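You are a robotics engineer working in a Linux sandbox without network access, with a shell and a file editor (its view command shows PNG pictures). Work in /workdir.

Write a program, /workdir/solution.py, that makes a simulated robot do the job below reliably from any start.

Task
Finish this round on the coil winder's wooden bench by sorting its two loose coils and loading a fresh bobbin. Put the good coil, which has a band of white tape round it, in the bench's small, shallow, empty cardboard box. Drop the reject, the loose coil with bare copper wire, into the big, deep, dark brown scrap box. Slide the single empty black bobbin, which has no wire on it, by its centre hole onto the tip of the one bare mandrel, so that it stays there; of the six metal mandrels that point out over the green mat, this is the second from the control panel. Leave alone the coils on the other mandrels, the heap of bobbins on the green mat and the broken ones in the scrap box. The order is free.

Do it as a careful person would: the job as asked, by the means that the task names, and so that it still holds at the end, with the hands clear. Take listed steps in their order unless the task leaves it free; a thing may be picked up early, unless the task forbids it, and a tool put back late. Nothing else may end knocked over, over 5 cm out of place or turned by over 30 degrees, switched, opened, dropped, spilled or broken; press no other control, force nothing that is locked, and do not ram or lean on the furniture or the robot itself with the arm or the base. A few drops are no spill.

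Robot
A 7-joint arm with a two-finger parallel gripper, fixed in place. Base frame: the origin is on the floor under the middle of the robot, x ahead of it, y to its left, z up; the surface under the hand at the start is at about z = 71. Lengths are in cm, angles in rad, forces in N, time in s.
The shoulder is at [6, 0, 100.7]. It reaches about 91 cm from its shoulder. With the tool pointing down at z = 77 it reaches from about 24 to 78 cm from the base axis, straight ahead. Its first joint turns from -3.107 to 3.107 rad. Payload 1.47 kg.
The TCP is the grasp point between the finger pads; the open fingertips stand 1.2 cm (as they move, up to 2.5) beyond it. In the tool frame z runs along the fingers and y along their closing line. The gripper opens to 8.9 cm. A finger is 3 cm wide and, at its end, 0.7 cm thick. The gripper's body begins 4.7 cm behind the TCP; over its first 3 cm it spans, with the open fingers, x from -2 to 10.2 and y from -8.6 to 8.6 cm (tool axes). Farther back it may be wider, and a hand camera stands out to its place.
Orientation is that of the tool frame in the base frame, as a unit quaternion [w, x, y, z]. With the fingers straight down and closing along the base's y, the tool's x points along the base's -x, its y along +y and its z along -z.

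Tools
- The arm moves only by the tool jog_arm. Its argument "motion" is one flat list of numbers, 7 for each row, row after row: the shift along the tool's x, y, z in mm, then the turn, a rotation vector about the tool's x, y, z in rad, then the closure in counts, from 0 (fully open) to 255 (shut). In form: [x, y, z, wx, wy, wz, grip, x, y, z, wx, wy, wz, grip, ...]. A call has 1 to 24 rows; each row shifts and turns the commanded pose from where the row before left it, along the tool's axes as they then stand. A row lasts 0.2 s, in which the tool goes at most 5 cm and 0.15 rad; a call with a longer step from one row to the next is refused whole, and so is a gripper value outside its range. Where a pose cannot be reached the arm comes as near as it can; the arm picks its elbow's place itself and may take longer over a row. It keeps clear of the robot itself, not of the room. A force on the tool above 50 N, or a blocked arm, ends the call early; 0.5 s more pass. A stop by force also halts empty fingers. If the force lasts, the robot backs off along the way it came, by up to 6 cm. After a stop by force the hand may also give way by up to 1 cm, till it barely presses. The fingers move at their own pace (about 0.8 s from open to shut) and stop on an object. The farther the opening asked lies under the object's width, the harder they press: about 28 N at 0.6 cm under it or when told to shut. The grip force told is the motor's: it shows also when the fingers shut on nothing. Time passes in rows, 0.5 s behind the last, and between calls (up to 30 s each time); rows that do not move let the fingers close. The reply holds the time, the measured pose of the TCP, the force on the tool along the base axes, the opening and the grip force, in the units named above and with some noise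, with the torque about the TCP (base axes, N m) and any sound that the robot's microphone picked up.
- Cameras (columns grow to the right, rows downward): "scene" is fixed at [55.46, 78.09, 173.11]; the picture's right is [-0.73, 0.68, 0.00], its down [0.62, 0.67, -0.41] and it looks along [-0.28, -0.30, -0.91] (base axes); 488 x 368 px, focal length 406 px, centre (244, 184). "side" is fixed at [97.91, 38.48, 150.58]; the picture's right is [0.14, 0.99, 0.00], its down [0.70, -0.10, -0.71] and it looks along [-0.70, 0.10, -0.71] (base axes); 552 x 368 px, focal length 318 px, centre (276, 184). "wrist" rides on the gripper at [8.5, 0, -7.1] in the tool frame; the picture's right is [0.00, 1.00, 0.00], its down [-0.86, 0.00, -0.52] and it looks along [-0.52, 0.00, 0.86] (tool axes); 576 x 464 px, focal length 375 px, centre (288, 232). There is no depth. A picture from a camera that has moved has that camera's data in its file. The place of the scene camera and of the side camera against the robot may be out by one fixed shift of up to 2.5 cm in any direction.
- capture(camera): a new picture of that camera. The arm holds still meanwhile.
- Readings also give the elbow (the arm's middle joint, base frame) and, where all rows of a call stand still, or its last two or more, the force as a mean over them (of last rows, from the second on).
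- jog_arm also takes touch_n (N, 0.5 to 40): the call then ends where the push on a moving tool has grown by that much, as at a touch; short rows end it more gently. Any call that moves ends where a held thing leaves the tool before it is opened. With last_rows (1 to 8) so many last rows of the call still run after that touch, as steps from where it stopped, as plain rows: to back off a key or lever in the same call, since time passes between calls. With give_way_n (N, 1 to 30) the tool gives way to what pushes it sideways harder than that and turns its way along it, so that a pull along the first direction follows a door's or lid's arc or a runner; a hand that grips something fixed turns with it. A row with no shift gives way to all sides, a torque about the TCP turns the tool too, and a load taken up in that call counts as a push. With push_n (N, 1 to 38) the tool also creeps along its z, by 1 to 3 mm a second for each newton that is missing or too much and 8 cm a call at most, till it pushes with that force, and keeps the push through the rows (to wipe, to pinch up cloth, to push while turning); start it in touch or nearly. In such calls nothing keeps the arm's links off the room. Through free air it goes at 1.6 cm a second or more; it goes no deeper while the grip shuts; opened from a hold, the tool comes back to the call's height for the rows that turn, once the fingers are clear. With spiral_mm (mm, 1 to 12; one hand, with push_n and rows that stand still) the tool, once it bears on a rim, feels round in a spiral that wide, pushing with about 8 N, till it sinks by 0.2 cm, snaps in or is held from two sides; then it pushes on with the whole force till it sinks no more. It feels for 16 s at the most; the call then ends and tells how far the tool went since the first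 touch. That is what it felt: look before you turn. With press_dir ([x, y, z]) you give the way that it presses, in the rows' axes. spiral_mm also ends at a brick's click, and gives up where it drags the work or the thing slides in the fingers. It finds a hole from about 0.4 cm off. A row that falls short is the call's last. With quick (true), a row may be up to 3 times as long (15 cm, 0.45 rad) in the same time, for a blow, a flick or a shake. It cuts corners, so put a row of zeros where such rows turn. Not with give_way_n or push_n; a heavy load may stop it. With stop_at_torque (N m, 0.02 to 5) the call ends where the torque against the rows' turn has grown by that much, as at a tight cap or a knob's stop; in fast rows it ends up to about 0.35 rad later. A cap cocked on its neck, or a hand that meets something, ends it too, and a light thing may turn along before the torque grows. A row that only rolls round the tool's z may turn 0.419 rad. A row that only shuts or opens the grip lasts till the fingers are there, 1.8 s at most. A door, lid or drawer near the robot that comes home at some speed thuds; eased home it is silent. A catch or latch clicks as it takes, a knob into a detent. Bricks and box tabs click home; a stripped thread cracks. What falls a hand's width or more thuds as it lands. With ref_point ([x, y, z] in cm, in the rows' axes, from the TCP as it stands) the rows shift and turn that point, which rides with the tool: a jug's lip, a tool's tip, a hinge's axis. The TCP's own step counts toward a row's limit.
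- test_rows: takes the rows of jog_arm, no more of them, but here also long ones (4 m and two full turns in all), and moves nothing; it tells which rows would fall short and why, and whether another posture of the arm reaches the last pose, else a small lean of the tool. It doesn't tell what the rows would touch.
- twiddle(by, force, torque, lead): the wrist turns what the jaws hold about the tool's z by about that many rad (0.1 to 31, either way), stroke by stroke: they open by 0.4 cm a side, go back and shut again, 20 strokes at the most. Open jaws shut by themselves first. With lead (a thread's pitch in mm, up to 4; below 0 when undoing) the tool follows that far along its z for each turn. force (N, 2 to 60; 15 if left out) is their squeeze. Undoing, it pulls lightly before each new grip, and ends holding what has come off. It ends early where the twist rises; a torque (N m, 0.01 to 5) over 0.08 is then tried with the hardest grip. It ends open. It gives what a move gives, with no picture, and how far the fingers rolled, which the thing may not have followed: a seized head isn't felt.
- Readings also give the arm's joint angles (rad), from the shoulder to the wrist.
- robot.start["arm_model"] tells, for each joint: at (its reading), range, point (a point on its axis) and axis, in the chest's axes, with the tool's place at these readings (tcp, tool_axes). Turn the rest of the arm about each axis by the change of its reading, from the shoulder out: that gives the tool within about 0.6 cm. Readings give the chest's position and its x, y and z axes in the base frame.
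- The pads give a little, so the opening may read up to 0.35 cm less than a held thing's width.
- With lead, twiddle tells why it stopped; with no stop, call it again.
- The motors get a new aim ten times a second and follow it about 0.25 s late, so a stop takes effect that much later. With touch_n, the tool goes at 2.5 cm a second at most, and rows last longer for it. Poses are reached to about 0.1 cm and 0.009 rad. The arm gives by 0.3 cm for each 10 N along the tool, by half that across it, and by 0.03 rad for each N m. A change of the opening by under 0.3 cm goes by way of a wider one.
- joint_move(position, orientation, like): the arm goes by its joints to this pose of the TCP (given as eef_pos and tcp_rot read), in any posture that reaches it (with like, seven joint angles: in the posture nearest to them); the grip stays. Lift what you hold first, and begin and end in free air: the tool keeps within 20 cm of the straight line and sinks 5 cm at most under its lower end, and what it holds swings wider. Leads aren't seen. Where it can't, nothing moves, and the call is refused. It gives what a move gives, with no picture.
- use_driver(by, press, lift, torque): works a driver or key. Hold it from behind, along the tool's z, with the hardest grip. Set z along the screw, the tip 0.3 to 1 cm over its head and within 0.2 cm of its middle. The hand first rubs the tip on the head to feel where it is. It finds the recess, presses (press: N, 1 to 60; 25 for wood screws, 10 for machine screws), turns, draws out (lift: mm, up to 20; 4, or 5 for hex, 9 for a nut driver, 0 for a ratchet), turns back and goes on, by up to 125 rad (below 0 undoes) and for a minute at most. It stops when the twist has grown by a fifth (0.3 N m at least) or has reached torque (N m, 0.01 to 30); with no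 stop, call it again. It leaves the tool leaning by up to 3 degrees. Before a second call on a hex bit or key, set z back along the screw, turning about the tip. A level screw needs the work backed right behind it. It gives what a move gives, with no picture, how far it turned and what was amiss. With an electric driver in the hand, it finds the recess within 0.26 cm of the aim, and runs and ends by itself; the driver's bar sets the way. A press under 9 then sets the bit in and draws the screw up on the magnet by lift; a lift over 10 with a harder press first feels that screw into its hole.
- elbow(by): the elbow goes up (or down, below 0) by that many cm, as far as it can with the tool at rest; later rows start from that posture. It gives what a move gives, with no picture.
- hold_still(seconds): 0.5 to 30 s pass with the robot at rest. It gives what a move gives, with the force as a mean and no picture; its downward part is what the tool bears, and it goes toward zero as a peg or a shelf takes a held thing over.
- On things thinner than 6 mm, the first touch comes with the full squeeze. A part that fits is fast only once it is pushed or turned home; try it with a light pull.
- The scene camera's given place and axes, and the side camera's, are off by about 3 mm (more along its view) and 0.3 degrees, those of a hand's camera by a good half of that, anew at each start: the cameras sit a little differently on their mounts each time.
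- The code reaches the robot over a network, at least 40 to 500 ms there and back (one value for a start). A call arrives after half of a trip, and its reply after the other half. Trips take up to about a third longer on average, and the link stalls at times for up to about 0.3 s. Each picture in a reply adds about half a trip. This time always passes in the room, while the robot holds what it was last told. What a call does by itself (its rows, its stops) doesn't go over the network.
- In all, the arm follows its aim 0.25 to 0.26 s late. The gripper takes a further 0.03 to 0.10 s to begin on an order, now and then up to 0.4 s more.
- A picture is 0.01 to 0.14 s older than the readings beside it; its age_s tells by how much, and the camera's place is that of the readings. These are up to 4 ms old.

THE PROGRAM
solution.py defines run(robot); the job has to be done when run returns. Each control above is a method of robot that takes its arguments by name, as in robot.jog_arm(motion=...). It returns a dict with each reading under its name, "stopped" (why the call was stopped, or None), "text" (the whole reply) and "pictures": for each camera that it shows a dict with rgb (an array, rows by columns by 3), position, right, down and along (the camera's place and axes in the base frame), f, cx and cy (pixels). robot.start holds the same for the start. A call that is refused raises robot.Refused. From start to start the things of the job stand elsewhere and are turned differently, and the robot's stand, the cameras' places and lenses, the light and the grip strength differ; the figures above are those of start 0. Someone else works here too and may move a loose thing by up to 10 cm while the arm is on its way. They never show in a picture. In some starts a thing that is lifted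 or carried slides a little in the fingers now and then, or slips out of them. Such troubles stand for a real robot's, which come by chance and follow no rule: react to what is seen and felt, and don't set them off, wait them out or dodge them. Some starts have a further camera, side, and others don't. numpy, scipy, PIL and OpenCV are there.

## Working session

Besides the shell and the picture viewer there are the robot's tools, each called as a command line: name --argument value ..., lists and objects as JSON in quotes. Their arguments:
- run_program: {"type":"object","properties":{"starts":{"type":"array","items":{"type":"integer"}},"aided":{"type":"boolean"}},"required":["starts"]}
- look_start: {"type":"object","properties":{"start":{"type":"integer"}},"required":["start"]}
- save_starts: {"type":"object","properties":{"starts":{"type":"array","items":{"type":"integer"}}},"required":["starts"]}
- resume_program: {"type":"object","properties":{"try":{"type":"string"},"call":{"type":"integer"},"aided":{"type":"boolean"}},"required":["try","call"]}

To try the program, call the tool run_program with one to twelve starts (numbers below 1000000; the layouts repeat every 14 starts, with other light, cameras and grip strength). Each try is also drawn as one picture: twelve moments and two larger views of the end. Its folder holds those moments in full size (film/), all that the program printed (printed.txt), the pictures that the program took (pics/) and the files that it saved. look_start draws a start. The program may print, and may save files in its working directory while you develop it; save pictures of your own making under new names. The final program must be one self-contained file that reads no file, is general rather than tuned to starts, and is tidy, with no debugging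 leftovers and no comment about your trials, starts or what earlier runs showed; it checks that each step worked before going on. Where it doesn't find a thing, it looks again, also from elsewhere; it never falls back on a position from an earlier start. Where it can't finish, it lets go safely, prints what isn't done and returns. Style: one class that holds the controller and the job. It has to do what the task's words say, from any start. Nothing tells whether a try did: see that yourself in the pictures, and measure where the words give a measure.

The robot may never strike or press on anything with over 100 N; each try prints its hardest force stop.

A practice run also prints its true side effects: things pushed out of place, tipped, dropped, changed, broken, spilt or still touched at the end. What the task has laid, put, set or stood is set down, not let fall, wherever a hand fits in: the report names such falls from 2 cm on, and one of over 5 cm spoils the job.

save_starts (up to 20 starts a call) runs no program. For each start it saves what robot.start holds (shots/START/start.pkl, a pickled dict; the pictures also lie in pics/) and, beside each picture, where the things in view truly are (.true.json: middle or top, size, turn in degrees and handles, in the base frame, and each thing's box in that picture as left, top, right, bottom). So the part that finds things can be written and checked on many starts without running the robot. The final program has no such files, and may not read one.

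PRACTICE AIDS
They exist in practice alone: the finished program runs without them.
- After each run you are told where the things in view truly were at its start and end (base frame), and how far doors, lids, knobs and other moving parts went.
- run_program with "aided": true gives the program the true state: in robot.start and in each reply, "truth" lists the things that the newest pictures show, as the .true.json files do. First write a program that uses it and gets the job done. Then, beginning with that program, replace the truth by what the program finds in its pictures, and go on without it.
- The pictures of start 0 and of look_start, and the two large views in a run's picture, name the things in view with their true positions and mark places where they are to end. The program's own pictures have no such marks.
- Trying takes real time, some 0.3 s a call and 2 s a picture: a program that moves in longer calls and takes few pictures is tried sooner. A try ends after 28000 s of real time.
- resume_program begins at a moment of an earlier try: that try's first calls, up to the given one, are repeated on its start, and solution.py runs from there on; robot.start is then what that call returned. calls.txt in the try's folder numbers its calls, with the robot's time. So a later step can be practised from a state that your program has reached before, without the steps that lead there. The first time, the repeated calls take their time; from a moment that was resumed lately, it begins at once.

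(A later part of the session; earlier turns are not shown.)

run_program --starts '[504,505,506,507,508,509,510,511,512,513,514,515]'

```text
start 504: the program ran to its end; ended at 256 s after 133 calls; force stops 0; side effects: none; picture: runs/032_start504/film.png
truly, at the start (base frame, cm): taped coil middle [37.8, 61.4, 71.9], turned -130.0 degrees; empty packing box middle [62.8, 42.0, 74.5], turned 169.0 degrees; loosely wound reject coil middle [20.6, 49.4, 71.9], turned 113.0 degrees; brown scrap box middle [10.2, 72.2, 78.0], turned -97.0 degrees; empty bobbin middle [32.7, 40.2, 71.9], turned 53.0 degrees; second side A mandrel top [37.6, 79.8, 94.1], turned 0.0 degrees
truly, at the end (base frame, cm): taped coil middle [62.4, 39.6, 72.3], turned 170.0 degrees; empty packing box middle [62.8, 42.0, 74.5], turned 169.0 degrees; loosely wound reject coil middle [4.9, 73.1, 72.3], turned 55.0 degrees; brown scrap box middle [10.2, 72.2, 78.0], turned -97.0 degrees; empty bobbin middle [37.6, 79.9, 93.7], turned -96.0 degrees; second side A mandrel top [37.6, 79.8, 94.1], turned 0.0 degrees; tape strip middle [34.4, 70.8, 80.0], turned 4.0 degrees; tape strip middle [38.8, 70.7, 80.0], turned 3.0 degrees; tape strip middle [35.9, 70.9, 80.0], turned 4.0 degrees; tape strip middle [37.4, 70.9, 80.0], turned 4.0 degrees; tape strip middle [33.0, 70.9, 80.0], turned 4.0 degrees; tape strip middle [40.2, 70.8, 80.0], turned 3.0 degrees; tape strip middle [30.1, 70.9, 80.0], turned 4.0 degrees; tape strip middle [41.8, 70.6, 80.0], turned 3.0 degrees; tape strip middle [28.7, 70.7, 80.0], turned 4.0 degrees; tape strip length middle [34.3, 72.0, 80.0], turned to -0.1 degrees (shut 0.0, open 110.0)
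truly, parts that move: tape strip length turns from 0 (shut) to 110 (open) degrees: -0.1 at the start, -0.1 to -0.1 on the way, -0.1 at the end; tape strip length turns from 0 (shut) to 110 (open) degrees: -0.1 at the start, -0.1 to -0.1 on the way, -0.1 at the end; tape strip length turns from 0 (shut) to 110 (open) degrees: -0.1 at the start, -0.1 to -0.1 on the way, -0.1 at the end; tape strip length turns from 0 (shut) to 110 (open) degrees: -0.1 at the start, -0.1 to -0.1 on the way, -0.1 at the end; tape strip length turns from 0 (shut) to 110 (open) degrees: -0.1 at the start, -0.1 to -0.1 on the way, -0.1 at the end; tape strip length turns from 0 (shut) to 110 (open) degrees: -0.1 at the start, -0.1 to -0.1 on the way, -0.1 at the end; tape strip length turns from 0 (shut) to 110 (open) degrees: -0.1 at the start, -0.1 to -0.1 on the way, -0.1 at the end; tape strip length turns from 0 (shut) to 110 (open) degrees: -0.1 at the start, -0.1 to -0.1 on the way, -0.1 at the end
good coil: done
reject coil: done
empty bobbin: done

start 505: the program ran to its end; ended at 242 s after 138 calls; force stops 0; side effects: none; picture: runs/032_start505/film.png
truly, at the start (base frame, cm): taped coil middle [41.1, 49.0, 71.9], turned -30.0 degrees; empty packing box middle [60.3, 36.4, 74.5], turned -128.0 degrees; loosely wound reject coil middle [30.2, 43.3, 71.9], turned 140.0 degrees; brown scrap box middle [3.8, 57.6, 78.0], turned 70.0 degrees; empty bobbin middle [34.8, 27.7, 71.9], turned -7.0 degrees; second side A mandrel top [37.6, 74.8, 94.1], turned 0.0 degrees; emergency stop knob middle [-0.5, 76.0, 94.6], slid to 0.0 (shut 0.0, open 0.7); yellow reset button middle [3.7, 78.0, 93.5], slid to -0.0 (shut 0.0, open 0.4); red stop button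 middle [7.9, 79.1, 93.3], slid to -0.0 (shut 0.0, open 0.4)
truly, at the end (base frame, cm): taped coil middle [60.5, 36.1, 72.3], turned -105.0 degrees; empty packing box middle [60.3, 36.4, 74.5], turned -128.0 degrees; loosely wound reject coil middle [4.9, 53.7, 72.3], turned 153.0 degrees; brown scrap box middle [3.8, 57.6, 78.0], turned 70.0 degrees; empty bobbin middle [37.6, 74.9, 93.7], turned -94.0 degrees; second side A mandrel top [37.6, 74.8, 94.1], turned 0.0 degrees; tape strip middle [38.8, 65.7, 80.0], turned 3.0 degrees; tape strip middle [35.9, 65.9, 80.0], turned 4.0 degrees; tape strip middle [37.4, 65.9, 80.0], turned 4.0 degrees; tape strip middle [40.2, 65.8, 80.0], turned 3.0 degrees; tape strip middle [41.8, 65.6, 80.0], turned 3.0 degrees; tape strip middle [43.2, 66.0, 80.0], turned 3.0 degrees; tape strip length middle [38.7, 66.9, 80.0], turned to -0.1 degrees (shut 0.0, open 110.0); tape strip length middle [37.3, 67.1, 80.0], turned to -0.1 degrees (shut 0.0, open 110.0); tape strip middle [44.6, 65.8, 80.0], turned 3.0 degrees; tape strip length middle [31.5, 67.2, 80.0], turned to -0.1 degrees (shut 0.0, open 110.0)
truly, parts that move: emergency stop knob slides from 0 (shut) to 7 (open) mm: 0 at the start, 0 to 0 on the way, 0 at the end; yellow reset button slides from 0 (shut) to 4 (open) mm: -0 at the start, -0 to -0 on the way, -0 at the end; red stop button slides from 0 (shut) to 4 (open) mm: -0 at the start, -0 to -0 on the way, -0 at the end; turret clamp lever turns from 0 (shut) to 55 (open) degrees: -0 at the start, -0 to -0 on the way, -0 at the end; green start button slides from 0 (shut) to 4 (open) mm: -0 at the start, -0 to -0 on the way, -0 at the end; tape strip length turns from 0 (shut) to 110 (open) degrees: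 -0.1 at the start, -0.1 to 0.1 on the way, 0.1 at the end; tape strip length turns from 0 (shut) to 110 (open) degrees: -0.1 at the start, -0.1 to -0.1 on the way, -0.1 at the end; tape strip length turns from 0 (shut) to 110 (open) degrees: -0.1 at the start, -0.1 to -0.1 on the way, -0.1 at the end
good coil: done
reject coil: done
empty bobbin: done

start 506: the program ran to its end; ended at 294 s after 144 calls; force stops 0; side effects: none; picture: runs/032_start506/film.png
truly, at the start (base frame, cm): taped coil middle [51.0, -42.1, 71.9], turned 136.0 degrees; empty packing box middle [39.6, -70.9, 74.5], turned 130.0 degrees; loosely wound reject coil middle [44.4, -21.3, 71.9], turned 132.0 degrees; brown scrap box middle [60.2, -8.1, 78.0], turned -177.0 degrees; empty bobbin middle [41.9, -32.0, 71.9], turned 168.0 degrees; second side A mandrel top [69.8, -37.6, 94.1], turned -90.0 degrees; wound coil middle [69.8, -27.6, 93.7], turned -90.0 degrees; tape strip middle [60.7, -28.7, 80.0], turned -86.0 degrees; tape strip middle [60.9, -30.1, 80.0], turned -86.0 degrees; tape strip middle [61.0, -31.6, 80.0], turned -86.0 degrees; tape strip length middle [61.9, -28.6, 80.0], turned to -0.1 degrees (shut 0.0, open 110.0); tape strip middle [60.9, -33.0, 80.0], turned -86.0 degrees; tape strip middle [60.8, -34.4, 80.0], turned -86.0 degrees; tape strip length middle [62.1, -30.0, 80.0], turned to -0.1 degrees (shut 0.0, open 110.0); tape strip length middle [62.2, -31.5, 80.0], turned to -0.1 degrees (shut 0.0, open 110.0); tape strip middle [60.9, -35.9, 80.0], turned -86.0 degrees
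truly, at the end (base frame, cm): taped coil middle [41.4, -73.5, 72.3], turned 135.0 degrees; empty packing box middle [39.7, -70.9, 74.5], turned 130.0 degrees; loosely wound reject coil middle [62.2, -4.3, 72.3], turned 128.0 degrees; brown scrap box middle [60.2, -8.1, 78.0], turned -177.0 degrees; empty bobbin middle [69.9, -37.6, 93.7], turned -1.0 degrees; second side A mandrel top [69.8, -37.6, 94.1], turned -90.0 degrees; tape strip middle [60.7, -38.8, 80.0], turned -87.0 degrees; tape strip middle [60.6, -41.8, 80.0], turned -87.0 degrees; tape strip middle [60.7, -28.7, 80.0], turned -86.0 degrees; tape strip middle [60.7, -46.2, 80.0], turned -87.0 degrees; wound coil middle [69.8, -27.6, 93.7], turned -90.0 degrees; tape strip middle [60.6, -52.0, 80.0], turned -86.0 degrees; tape strip middle [60.7, -53.5, 80.0], turned -86.0 degrees; wound coil middle [69.8, -47.6, 93.7], turned -90.0 degrees
truly, parts that move: tape strip length turns from 0 (shut) to 110 (open) degrees: -0.1 at the start, -0.1 to -0.1 on the way, -0.1 at the end; tape strip length turns from 0 (shut) to 110 (open) degrees: -0.1 at the start, -0.1 to -0.1 on the way, -0.1 at the end; tape strip length turns from 0 (shut) to 110 (open) degrees: -0.1 at the start, -0.1 to -0.1 on the way, -0.1 at the end; turret clamp lever turns from 0 (shut) to 55 (open) degrees: -0 at the start, -0 to -0 on the way, -0 at the end; emergency stop knob slides from 0 (shut) to 7 (open) mm: 0 at the start, 0 to 0 on the way, 0 at the end; tape strip length turns from 0 (shut) to 110 (open) degrees: 0.1 at the start, 0.1 to 0.1 on the way, 0.1 at the end; red stop button slides from 0 (shut) to 4 (open) mm: -0 at the start, -0 to -0 on the way, -0 at the end; yellow reset button slides from 0 (shut) to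 4 (open) mm: -0 at the start, -0 to -0 on the way, -0 at the end
good coil: done
reject coil: done
empty bobbin: done

start 507: the program ran to its end; ended at 268 s after 145 calls; force stops 0; side effects: none; picture: runs/032_start507/film.png
truly, at the start (base frame, cm): taped coil middle [40.9, 58.8, 71.9], turned 2.0 degrees; empty packing box middle [63.3, 37.9, 74.5], turned -1.0 degrees; loosely wound reject coil middle [28.1, 55.8, 71.9], turned -111.0 degrees; brown scrap box middle [1.8, 74.0, 78.0], turned -32.0 degrees; empty bobbin middle [35.4, 36.8, 71.9], turned -101.0 degrees; second side A mandrel top [37.6, 79.8, 94.1], turned 0.0 degrees
truly, at the end (base frame, cm): taped coil middle [64.7, 39.1, 72.3], turned -67.0 degrees; empty packing box middle [63.4, 37.9, 74.5], turned -1.0 degrees; loosely wound reject coil middle [-3.3, 71.9, 72.3], turned 67.0 degrees; brown scrap box middle [1.8, 74.0, 78.0], turned -32.0 degrees; empty bobbin middle [37.6, 79.9, 93.7], turned 0.0 degrees; second side A mandrel top [37.6, 79.8, 94.1], turned 0.0 degrees; tape strip middle [38.8, 70.7, 80.0], turned 3.0 degrees; tape strip middle [41.8, 70.6, 80.0], turned 3.0 degrees; wound coil middle [27.6, 79.8, 93.7], turned 0.0 degrees; tape strip middle [52.0, 70.7, 80.0], turned 4.0 degrees; wound coil middle [47.6, 79.8, 93.7], turned 0.0 degrees
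truly, parts that move: emergency stop knob slides from 0 (shut) to 7 (open) mm: 0 at the start, 0 to 0 on the way, 0 at the end; yellow reset button slides from 0 (shut) to 4 (open) mm: -0 at the start, -0 to -0 on the way, -0 at the end; red stop button slides from 0 (shut) to 4 (open) mm: -0 at the start, -0 to -0 on the way, -0 at the end; turret clamp lever turns from 0 (shut) to 55 (open) degrees: -0 at the start, -0 to -0 on the way, -0 at the end; green start button slides from 0 (shut) to 4 (open) mm: -0 at the start, -0 to -0 on the way, -0 at the end; tape strip length turns from 0 (shut) to 110 (open) degrees: -0.1 at the start, -0.1 to -0.1 on the way, -0.1 at the end; tape strip length turns from 0 (shut) to 110 (open) degrees: 0.1 at the start, 0.1 to 0.1 on the way, 0.1 at the end; tape strip length turns from 0 (shut) to 110 (open) degrees: -0.1 at the start, -0.1 to -0.1 on the way, -0.1 at the end
good coil: done
reject coil: done
empty bobbin: done

start 508: the program ran to its end; ended at 282 s after 138 calls; force stops 0; side effects: none; picture: runs/032_start508/film.png
truly, at the start (base frame, cm): taped coil middle [37.2, 49.7, 71.9], turned -76.0 degrees; empty packing box middle [64.1, 40.0, 74.5], turned -105.0 degrees; loosely wound reject coil middle [20.8, 44.9, 71.9], turned -80.0 degrees; brown scrap box middle [5.7, 65.1, 78.0], turned 18.0 degrees; empty bobbin middle [31.9, 36.2, 71.9], turned 51.0 degrees; second side A mandrel top [32.6, 79.8, 94.1], turned 0.0 degrees
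truly, at the end (base frame, cm): taped coil middle [65.6, 41.4, 72.3], turned 141.0 degrees; empty packing box middle [64.1, 40.1, 74.5], turned -105.0 degrees; loosely wound reject coil middle [3.4, 62.1, 72.3], turned -71.0 degrees; brown scrap box middle [5.7, 65.1, 78.0], turned 18.0 degrees; empty bobbin middle [32.6, 79.9, 93.7], turned -90.0 degrees; second side A mandrel top [32.6, 79.8, 94.1], turned 0.0 degrees; tape strip middle [29.4, 70.8, 80.0], turned 4.0 degrees; tape strip middle [33.8, 70.7, 80.0], turned 3.0 degrees; tape strip middle [30.9, 70.9, 80.0], turned 4.0 degrees; tape strip middle [28.0, 70.9, 80.0], turned 4.0 degrees; tape strip middle [32.4, 70.9, 80.0], turned 4.0 degrees; tape strip middle [26.5, 71.0, 80.0], turned 4.0 degrees; tape strip middle [25.1, 70.9, 80.0], turned 4.0 degrees; tape strip middle [35.2, 70.8, 80.0], turned 3.0 degrees; tape strip middle [23.7, 70.7, 80.0], turned 4.0 degrees; tape strip middle [36.8, 70.6, 80.0], turned 3.0 degrees
truly, parts that move: turret clamp lever turns from 0 (shut) to 55 (open) degrees: -0 at the start, -0 to -0 on the way, -0 at the end; emergency stop knob slides from 0 (shut) to 7 (open) mm: 0 at the start, 0 to 0 on the way, 0 at the end; red stop button slides from 0 (shut) to 4 (open) mm: -0 at the start, -0 to -0 on the way, -0 at the end; yellow reset button slides from 0 (shut) to 4 (open) mm: -0 at the start, -0 to -0 on the way, -0 at the end; green start button slides from 0 (shut) to 4 (open) mm: -0 at the start, -0 to -0 on the way, -0 at the end; tape strip length turns from 0 (shut) to 110 (open) degrees: -0.1 at the start, -0.1 to -0.1 on the way, -0.1 at the end; tape strip length turns from 0 (shut) to 110 (open) degrees: -0.1 at the start, -0.1 to -0.1 on the way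, -0.1 at the end; tape strip length turns from 0 (shut) to 110 (open) degrees: -0.1 at the start, -0.1 to -0.1 on the way, -0.1 at the end
good coil: done
reject coil: done
empty bobbin: done

start 509: the program ran to its end; ended at 245 s after 141 calls; force stops 0; side effects: none; picture: runs/032_start509/film.png
truly, at the start (base frame, cm): taped coil middle [41.8, 65.0, 71.9], turned -174.0 degrees; empty packing box middle [65.9, 45.7, 74.5], turned -140.0 degrees; loosely wound reject coil middle [18.7, 52.9, 71.9], turned -51.0 degrees; brown scrap box middle [4.8, 68.7, 78.0], turned 87.0 degrees; empty bobbin middle [36.5, 48.6, 71.9], turned 72.0 degrees; second side A mandrel top [37.6, 79.8, 94.1], turned 0.0 degrees; wound coil middle [27.6, 79.8, 93.7], turned 0.0 degrees; tape strip middle [34.4, 70.8, 80.0], turned 4.0 degrees
truly, at the end (base frame, cm): taped coil middle [68.0, 48.0, 72.3], turned 64.0 degrees; empty packing box middle [65.9, 45.7, 74.5], turned -140.0 degrees; loosely wound reject coil middle [5.1, 63.7, 72.3], turned 82.0 degrees; brown scrap box middle [4.8, 68.7, 78.0], turned 87.0 degrees; empty bobbin middle [37.6, 79.9, 93.7], turned -91.0 degrees; second side A mandrel top [37.6, 79.8, 94.1], turned 0.0 degrees; wound coil middle [27.6, 79.8, 93.7], turned 0.0 degrees; wound coil middle [47.6, 79.8, 93.7], turned 0.0 degrees
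truly, parts that move: turret clamp lever turns from 0 (shut) to 55 (open) degrees: -0 at the start, -0 to -0 on the way, -0 at the end; tape strip length turns from 0 (shut) to 110 (open) degrees: -0.1 at the start, -0.1 to -0.1 on the way, -0.1 at the end; red stop button slides from 0 (shut) to 4 (open) mm: -0 at the start, -0 to -0 on the way, -0 at the end; green start button slides from 0 (shut) to 4 (open) mm: -0 at the start, -0 to -0 on the way, -0 at the end; tape strip length turns from 0 (shut) to 110 (open) degrees: -0.1 at the start, -0.1 to -0.1 on the way, -0.1 at the end; emergency stop knob slides from 0 (shut) to 7 (open) mm: 0 at the start, 0 to 0 on the way, 0 at the end; yellow reset button slides from 0 (shut) to 4 (open) mm: -0 at the start, -0 to -0 on the way, -0 at the end; tape strip length turns from 0 (shut) to 110 (open) degrees: -0.1 at the start, -0.1 to -0.1 on the way, -0.1 at the end
good coil: done
reject coil: done
empty bobbin: done

start 510: the program ran to its end; ended at 231 s after 137 calls; force stops 0; side effects: none; picture: runs/032_start510/film.png
truly, at the start (base frame, cm): taped coil middle [40.6, 48.2, 71.9], turned -158.0 degrees; empty packing box middle [51.4, 34.0, 74.5], turned -24.0 degrees; loosely wound reject coil middle [33.4, 45.2, 71.9], turned -120.0 degrees; brown scrap box middle [9.8, 62.3, 78.0], turned -17.0 degrees; empty bobbin middle [36.2, 28.0, 71.9], turned -56.0 degrees; second side A mandrel top [37.6, 74.8, 94.1], turned 0.0 degrees; broken bobbin middle [11.3, 56.1, 72.3], turned -21.0 degrees
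truly, at the end (base frame, cm): taped coil middle [60.2, 37.9, 72.3], turned 179.0 degrees; empty packing box middle [60.5, 37.8, 74.5], turned -24.0 degrees; loosely wound reject coil middle [6.1, 61.2, 72.3], turned -15.0 degrees; brown scrap box middle [9.8, 62.3, 78.0], turned -17.0 degrees; empty bobbin middle [37.6, 74.9, 93.7], turned 0.0 degrees; second side A mandrel top [37.6, 74.8, 94.1], turned 0.0 degrees; tape strip middle [38.8, 65.7, 80.0], turned 3.0 degrees; tape strip middle [41.8, 65.6, 80.0], turned 3.0 degrees; wound coil middle [27.6, 74.8, 93.7], turned 0.0 degrees; tape strip middle [52.0, 65.7, 80.0], turned 4.0 degrees; wound coil middle [47.6, 74.8, 93.7], turned 0.0 degrees; broken bobbin middle [11.3, 56.1, 72.3], turned -21.0 degrees
truly, parts that move: emergency stop knob slides from 0 (shut) to 7 (open) mm: 0 at the start, 0 to 0 on the way, 0 at the end; turret clamp lever turns from 0 (shut) to 55 (open) degrees: -0 at the start, -0 to -0 on the way, -0 at the end; yellow reset button slides from 0 (shut) to 4 (open) mm: -0 at the start, -0 to -0 on the way, -0 at the end; red stop button slides from 0 (shut) to 4 (open) mm: -0 at the start, -0 to -0 on the way, -0 at the end; green start button slides from 0 (shut) to 4 (open) mm: -0 at the start, -0 to -0 on the way, -0 at the end; tape strip length turns from 0 (shut) to 110 (open) degrees: -0.1 at the start, -0.1 to -0.1 on the way, -0.1 at the end; tape strip length turns from 0 (shut) to 110 (open) degrees: -0.1 at the start, -0.1 to -0.1 on the way, -0.1 at the end; tape strip length turns from 0 (shut) to 110 (open) degrees: -0.1 at the start, -0.1 to -0.1 on the way, -0.1 at the end
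good coil: done
reject coil: done
empty bobbin: done

start 511: the program ran to its end; ended at 268 s after 143 calls; force stops 0; side effects: none; picture: runs/032_start511/film.png
truly, at the start (base frame, cm): taped coil middle [42.6, 57.8, 71.9], turned 20.0 degrees; empty packing box middle [53.6, 40.0, 74.5], turned 108.0 degrees; loosely wound reject coil middle [22.1, 56.1, 71.9], turned -170.0 degrees; brown scrap box middle [7.2, 66.7, 78.0], turned -1.0 degrees; empty bobbin middle [36.3, 52.1, 71.9], turned 168.0 degrees; second side A mandrel top [37.6, 74.8, 94.1], turned 0.0 degrees
truly, at the end (base frame, cm): taped coil middle [61.0, 38.1, 72.3], turned 130.0 degrees; empty packing box middle [61.0, 38.0, 74.5], turned 107.0 degrees; loosely wound reject coil middle [3.7, 64.6, 72.3], turned -179.0 degrees; brown scrap box middle [7.2, 66.7, 78.0], turned -1.0 degrees; empty bobbin middle [37.6, 74.9, 93.7], turned 90.0 degrees; second side A mandrel top [37.6, 74.8, 94.1], turned 0.0 degrees; wound coil middle [27.6, 74.8, 93.7], turned 0.0 degrees; tape strip middle [52.0, 65.7, 80.0], turned 4.0 degrees; wound coil middle [47.6, 74.8, 93.7], turned 0.0 degrees
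truly, parts that move: tape strip length turns from 0 (shut) to 110 (open) degrees: -0.1 at the start, -0.1 to -0.1 on the way, -0.1 at the end; tape strip length turns from 0 (shut) to 110 (open) degrees: -0.1 at the start, -0.1 to -0.1 on the way, -0.1 at the end; tape strip length turns from 0 (shut) to 110 (open) degrees: -0.1 at the start, -0.1 to -0.1 on the way, -0.1 at the end; emergency stop knob slides from 0 (shut) to 7 (open) mm: 0 at the start, 0 to 0 on the way, 0 at the end; turret clamp lever turns from 0 (shut) to 55 (open) degrees: -0 at the start, -0 to -0 on the way, -0 at the end; yellow reset button slides from 0 (shut) to 4 (open) mm: -0 at the start, -0 to -0 on the way, -0 at the end; red stop button slides from 0 (shut) to 4 (open) mm: -0 at the start, -0 to -0 on the way, -0 at the end; green start button slides from 0 (shut) to 4 (open) mm: -0 at the start, -0 to -0 on the way, -0 at the end
good coil: done
reject coil: done
empty bobbin: done

start 512: the program ran to its end; ended at 269 s after 140 calls; force stops 0; side effects: none; picture: runs/032_start512/film.png
truly, at the start (base frame, cm): taped coil middle [42.2, -37.4, 71.9], turned 56.0 degrees; empty packing box middle [28.8, -73.1, 74.5], turned 14.0 degrees; loosely wound reject coil middle [30.2, -14.8, 71.9], turned -170.0 degrees; brown scrap box middle [50.9, -6.2, 78.0], turned -76.0 degrees; empty bobbin middle [26.9, -31.2, 71.9], turned 131.0 degrees; second side A mandrel top [69.8, -32.6, 94.1], turned -90.0 degrees
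truly, at the end (base frame, cm): taped coil middle [29.7, -75.9, 72.3], turned 37.0 degrees; empty packing box middle [28.8, -73.1, 74.5], turned 14.0 degrees; loosely wound reject coil middle [48.0, -4.0, 72.3], turned -69.0 degrees; brown scrap box middle [50.9, -6.2, 78.0], turned -76.0 degrees; empty bobbin middle [69.9, -32.6, 93.7], turned 4.0 degrees; second side A mandrel top [69.8, -32.6, 94.1], turned -90.0 degrees; broken bobbin middle [46.3, -10.6, 72.3], turned -80.0 degrees; wound coil middle [69.8, -22.6, 93.7], turned -90.0 degrees; wound coil middle [69.8, -42.6, 93.7], turned -90.0 degrees
truly, parts that move: tape strip length turns from 0 (shut) to 110 (open) degrees: -0.1 at the start, -0.1 to -0.1 on the way, -0.1 at the end; tape strip length turns from 0 (shut) to 110 (open) degrees: -0.1 at the start, -0.1 to -0.1 on the way, -0.1 at the end; tape strip length turns from 0 (shut) to 110 (open) degrees: -0.1 at the start, -0.1 to -0.1 on the way, -0.1 at the end; emergency stop knob slides from 0 (shut) to 7 (open) mm: 0 at the start, 0 to 0 on the way, 0 at the end; turret clamp lever turns from 0 (shut) to 55 (open) degrees: -0 at the start, -0 to -0 on the way, -0 at the end; yellow reset button slides from 0 (shut) to 4 (open) mm: -0 at the start, -0 to -0 on the way, -0 at the end; red stop button slides from 0 (shut) to 4 (open) mm: -0 at the start, -0 to -0 on the way, -0 at the end; green start button slides from 0 (shut) to 4 (open) mm: -0 at the start, -0 to -0 on the way, -0 at the end
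good coil: done
reject coil: done
empty bobbin: done

start 513: the program ran to its end; ended at 247 s after 137 calls; force stops 0; side effects: none; picture: runs/032_start513/film.png
truly, at the start (base frame, cm): taped coil middle [45.9, -41.8, 71.9], turned 136.0 degrees; empty packing box middle [29.1, -57.0, 74.5], turned 56.0 degrees; loosely wound reject coil middle [36.4, -21.1, 71.9], turned -132.0 degrees; brown scrap box middle [61.0, -7.0, 78.0], turned -95.0 degrees; empty bobbin middle [31.8, -35.0, 71.9], turned -136.0 degrees; second side A mandrel top [69.8, -37.6, 94.1], turned -90.0 degrees
truly, at the end (base frame, cm): taped coil middle [29.1, -56.8, 72.3], turned 79.0 degrees; empty packing box middle [29.1, -57.0, 74.5], turned 56.0 degrees; loosely wound reject coil middle [58.8, -4.7, 72.3], turned 175.0 degrees; brown scrap box middle [61.0, -7.0, 78.0], turned -95.0 degrees; empty bobbin middle [69.9, -37.6, 93.7], turned -90.0 degrees; second side A mandrel top [69.8, -37.6, 94.1], turned -90.0 degrees; tape strip middle [60.8, -34.4, 80.0], turned -86.0 degrees; tape strip middle [60.7, -38.8, 80.0], turned -87.0 degrees; tape strip middle [60.9, -37.4, 80.0], turned -86.0 degrees; tape strip middle [60.8, -40.3, 80.0], turned -87.0 degrees; tape strip middle [60.7, -28.7, 80.0], turned -86.0 degrees; tape strip middle [60.6, -41.8, 80.0], turned -87.0 degrees; tape strip middle [60.8, -44.7, 80.0], turned -87.0 degrees; tape strip middle [60.7, -46.2, 80.0], turned -87.0 degrees; tape strip middle [60.9, -49.1, 80.0], turned -86.0 degrees; wound coil middle [69.8, -27.6, 93.7], turned -90.0 degrees
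truly, parts that move: tape strip length turns from 0 (shut) to 110 (open) degrees: -0.1 at the start, -0.1 to -0.1 on the way, -0.1 at the end; tape strip length turns from 0 (shut) to 110 (open) degrees: -0.1 at the start, -0.1 to -0.1 on the way, -0.1 at the end; tape strip length turns from 0 (shut) to 110 (open) degrees: -0.1 at the start, -0.1 to -0.1 on the way, -0.1 at the end; tape strip length turns from 0 (shut) to 110 (open) degrees: -0.1 at the start, -0.1 to -0.1 on the way, -0.1 at the end; emergency stop knob slides from 0 (shut) to 7 (open) mm: 0 at the start, 0 to 0 on the way, 0 at the end; turret clamp lever turns from 0 (shut) to 55 (open) degrees: -0 at the start, -0 to -0 on the way, -0 at the end; yellow reset button slides from 0 (shut) to 4 (open) mm: -0 at the start, -0 to -0 on the way, -0 at the end; red stop button slides from 0 (shut) to 4 (open) mm: -0 at the start, -0 to -0 on the way, -0 at the end
good coil: done
reject coil: done
empty bobbin: done

start 514: the program ran to its end; ended at 248 s after 140 calls; force stops 0; side effects: none; picture: runs/032_start514/film.png
truly, at the start (base frame, cm): taped coil middle [52.7, 43.6, 71.9], turned 130.0 degrees; empty packing box middle [41.8, 18.0, 74.5], turned 123.0 degrees; loosely wound reject coil middle [35.6, 39.7, 71.9], turned 54.0 degrees; brown scrap box middle [34.8, 68.9, 78.0], turned 39.0 degrees; empty bobbin middle [30.7, 31.3, 71.9], turned -91.0 degrees; second side A mandrel top [58.2, 54.6, 94.1], turned -45.0 degrees; wound coil middle [65.3, 47.5, 93.7], turned -45.0 degrees; wound coil middle [51.2, 61.7, 93.7], turned -45.0 degrees; tape strip middle [54.8, 45.1, 80.0], turned -42.0 degrees; tape strip middle [52.6, 47.3, 80.0], turned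 -42.0 degrees; tape strip middle [53.8, 46.4, 80.0], turned -42.0 degrees; tape strip middle [56.0, 44.4, 80.0], turned -42.0 degrees; tape strip middle [56.9, 43.3, 80.0], turned -42.0 degrees; tape strip middle [51.8, 48.5, 80.0], turned -41.0 degrees; tape strip middle [57.9, 42.2, 80.0], turned -42.0 degrees; tape strip middle [50.8, 49.5, 80.0], turned -41.0 degrees
truly, at the end (base frame, cm): taped coil middle [41.0, 17.9, 72.3], turned 100.0 degrees; empty packing box middle [41.8, 18.0, 74.5], turned 123.0 degrees; loosely wound reject coil middle [33.5, 65.0, 72.3], turned -51.0 degrees; brown scrap box middle [34.8, 68.9, 78.0], turned 39.0 degrees; empty bobbin middle [58.3, 54.7, 93.7], turned 45.0 degrees; second side A mandrel top [58.2, 54.6, 94.1], turned -45.0 degrees; wound coil middle [51.2, 61.7, 93.7], turned -45.0 degrees; wound coil middle [65.3, 47.5, 93.7], turned -45.0 degrees
truly, parts that move: tape strip length turns from 0 (shut) to 110 (open) degrees: -0.1 at the start, -0.1 to -0.1 on the way, -0.1 at the end; tape strip length turns from 0 (shut) to 110 (open) degrees: -0.1 at the start, -0.1 to -0.1 on the way, -0.1 at the end; emergency stop knob slides from 0 (shut) to 7 (open) mm: 0 at the start, 0 to 0 on the way, 0 at the end; yellow reset button slides from 0 (shut) to 4 (open) mm: -0 at the start, -0 to -0 on the way, -0 at the end; turret clamp lever turns from 0 (shut) to 55 (open) degrees: -0 at the start, -0 to -0 on the way, -0 at the end; red stop button slides from 0 (shut) to 4 (open) mm: -0 at the start, -0 to -0 on the way, -0 at the end; green start button slides from 0 (shut) to 4 (open) mm: -0 at the start, -0 to -0 on the way, -0 at the end; tape strip length turns from 0 (shut) to 110 (open) degrees: -0.1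 at the start, -0.1 to -0.1 on the way, -0.1 at the end
good coil: done
reject coil: done
empty bobbin: done

start 515: the program ran to its end; ended at 286 s after 152 calls; force stops 0; side effects: none; picture: runs/032_start515/film.png
truly, at the start (base frame, cm): taped coil middle [48.4, -42.1, 71.9], turned 82.0 degrees; empty packing box middle [29.0, -58.6, 74.5], turned -114.0 degrees; loosely wound reject coil middle [43.9, -24.0, 71.9], turned -87.0 degrees; brown scrap box middle [60.0, -9.8, 78.0], turned -2.0 degrees; empty bobbin middle [27.6, -36.2, 71.9], turned 106.0 degrees; second side A mandrel top [69.8, -37.6, 94.1], turned -90.0 degrees; tape strip middle [60.7, -28.7, 80.0], turned -86.0 degrees; tape strip middle [60.9, -30.1, 80.0], turned -86.0 degrees; tape strip middle [61.0, -31.6, 80.0], turned -86.0 degrees; tape strip middle [60.9, -33.0, 80.0], turned -86.0 degrees
truly, at the end (base frame, cm): taped coil middle [32.5, -62.8, 72.3], turned -1.0 degrees; empty packing box middle [32.3, -62.6, 74.5], turned -113.0 degrees; loosely wound reject coil middle [57.3, -11.9, 72.3], turned -62.0 degrees; brown scrap box middle [60.0, -9.8, 78.0], turned -2.0 degrees; empty bobbin middle [69.9, -37.6, 93.7], turned 90.0 degrees; second side A mandrel top [69.8, -37.6, 94.1], turned -90.0 degrees; tape strip middle [60.7, -38.8, 80.0], turned -87.0 degrees; tape strip middle [60.8, -40.3, 80.0], turned -87.0 degrees; tape strip middle [60.6, -41.8, 80.0], turned -87.0 degrees; tape strip middle [60.7, -46.2, 80.0], turned -87.0 degrees; tape strip middle [60.8, -50.6, 80.0], turned -86.0 degrees; wound coil middle [69.8, -27.6, 93.7], turned -90.0 degrees; tape strip middle [60.6, -52.0, 80.0], turned -86.0 degrees; tape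 strip middle [60.7, -53.5, 80.0], turned -86.0 degrees; wound coil middle [69.8, -47.6, 93.7], turned -90.0 degrees
truly, parts that move: turret clamp lever turns from 0 (shut) to 55 (open) degrees: -0 at the start, -0 to -0 on the way, -0 at the end; tape strip length turns from 0 (shut) to 110 (open) degrees: -0.1 at the start, -0.1 to -0.1 on the way, -0.1 at the end; tape strip length turns from 0 (shut) to 110 (open) degrees: 0.1 at the start, 0.1 to 0.1 on the way, 0.1 at the end; tape strip length turns from 0 (shut) to 110 (open) degrees: -0.1 at the start, -0.1 to -0.1 on the way, -0.1 at the end; emergency stop knob slides from 0 (shut) to 7 (open) mm: 0 at the start, 0 to 0 on the way, 0 at the end; yellow reset button slides from 0 (shut) to 4 (open) mm: -0 at the start, -0 to -0 on the way, -0 at the end; red stop button slides from 0 (shut) to 4 (open) mm: -0 at the start, -0 to -0 on the way, -0 at the end; green start button slides from 0 (shut) to 4 (open) mm: -0 at the start, -0 to -0 on the way, -0 at the end
good coil: done
reject coil: done
empty bobbin: done
```

View /workdir/runs/032_start504/film.png

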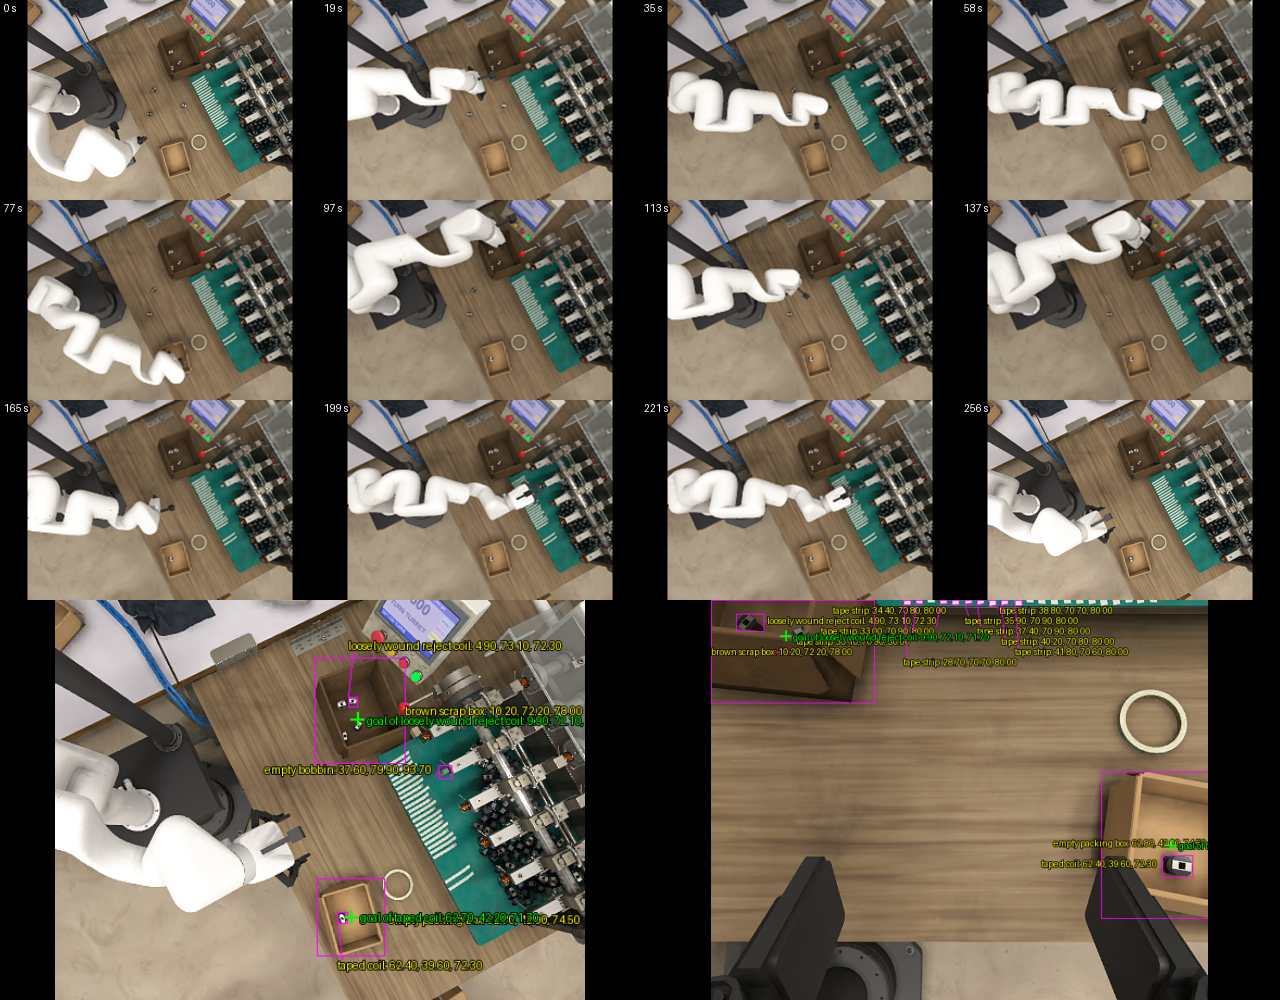

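```bash
cd /workdir && for s in 510 511 515; do echo "== $s"; cat runs/032_start$s/printed.txt; grep -ciE 'stop' runs/032_start$s/calls.txt; done; ls runs/032_start504/pics | tail -6; head -5 runs/032_start504/calls.txt | cut -c1-160
```

```text
== 510
good coil: done
reject coil: done
empty bobbin: done
0
== 511
good coil: done
reject coil: done
empty bobbin: done
0
== 515
good coil: done
reject coil: done
empty bobbin: done
0
133_wrist.json
133_wrist.png
154_wrist.json
154_wrist.png
161_wrist.json
161_wrist.png
1 0.8 s jog_arm
2 1.1 s capture
3 5.5 s joint_move
4 5.7 s capture
5 8.2 s joint_move
```

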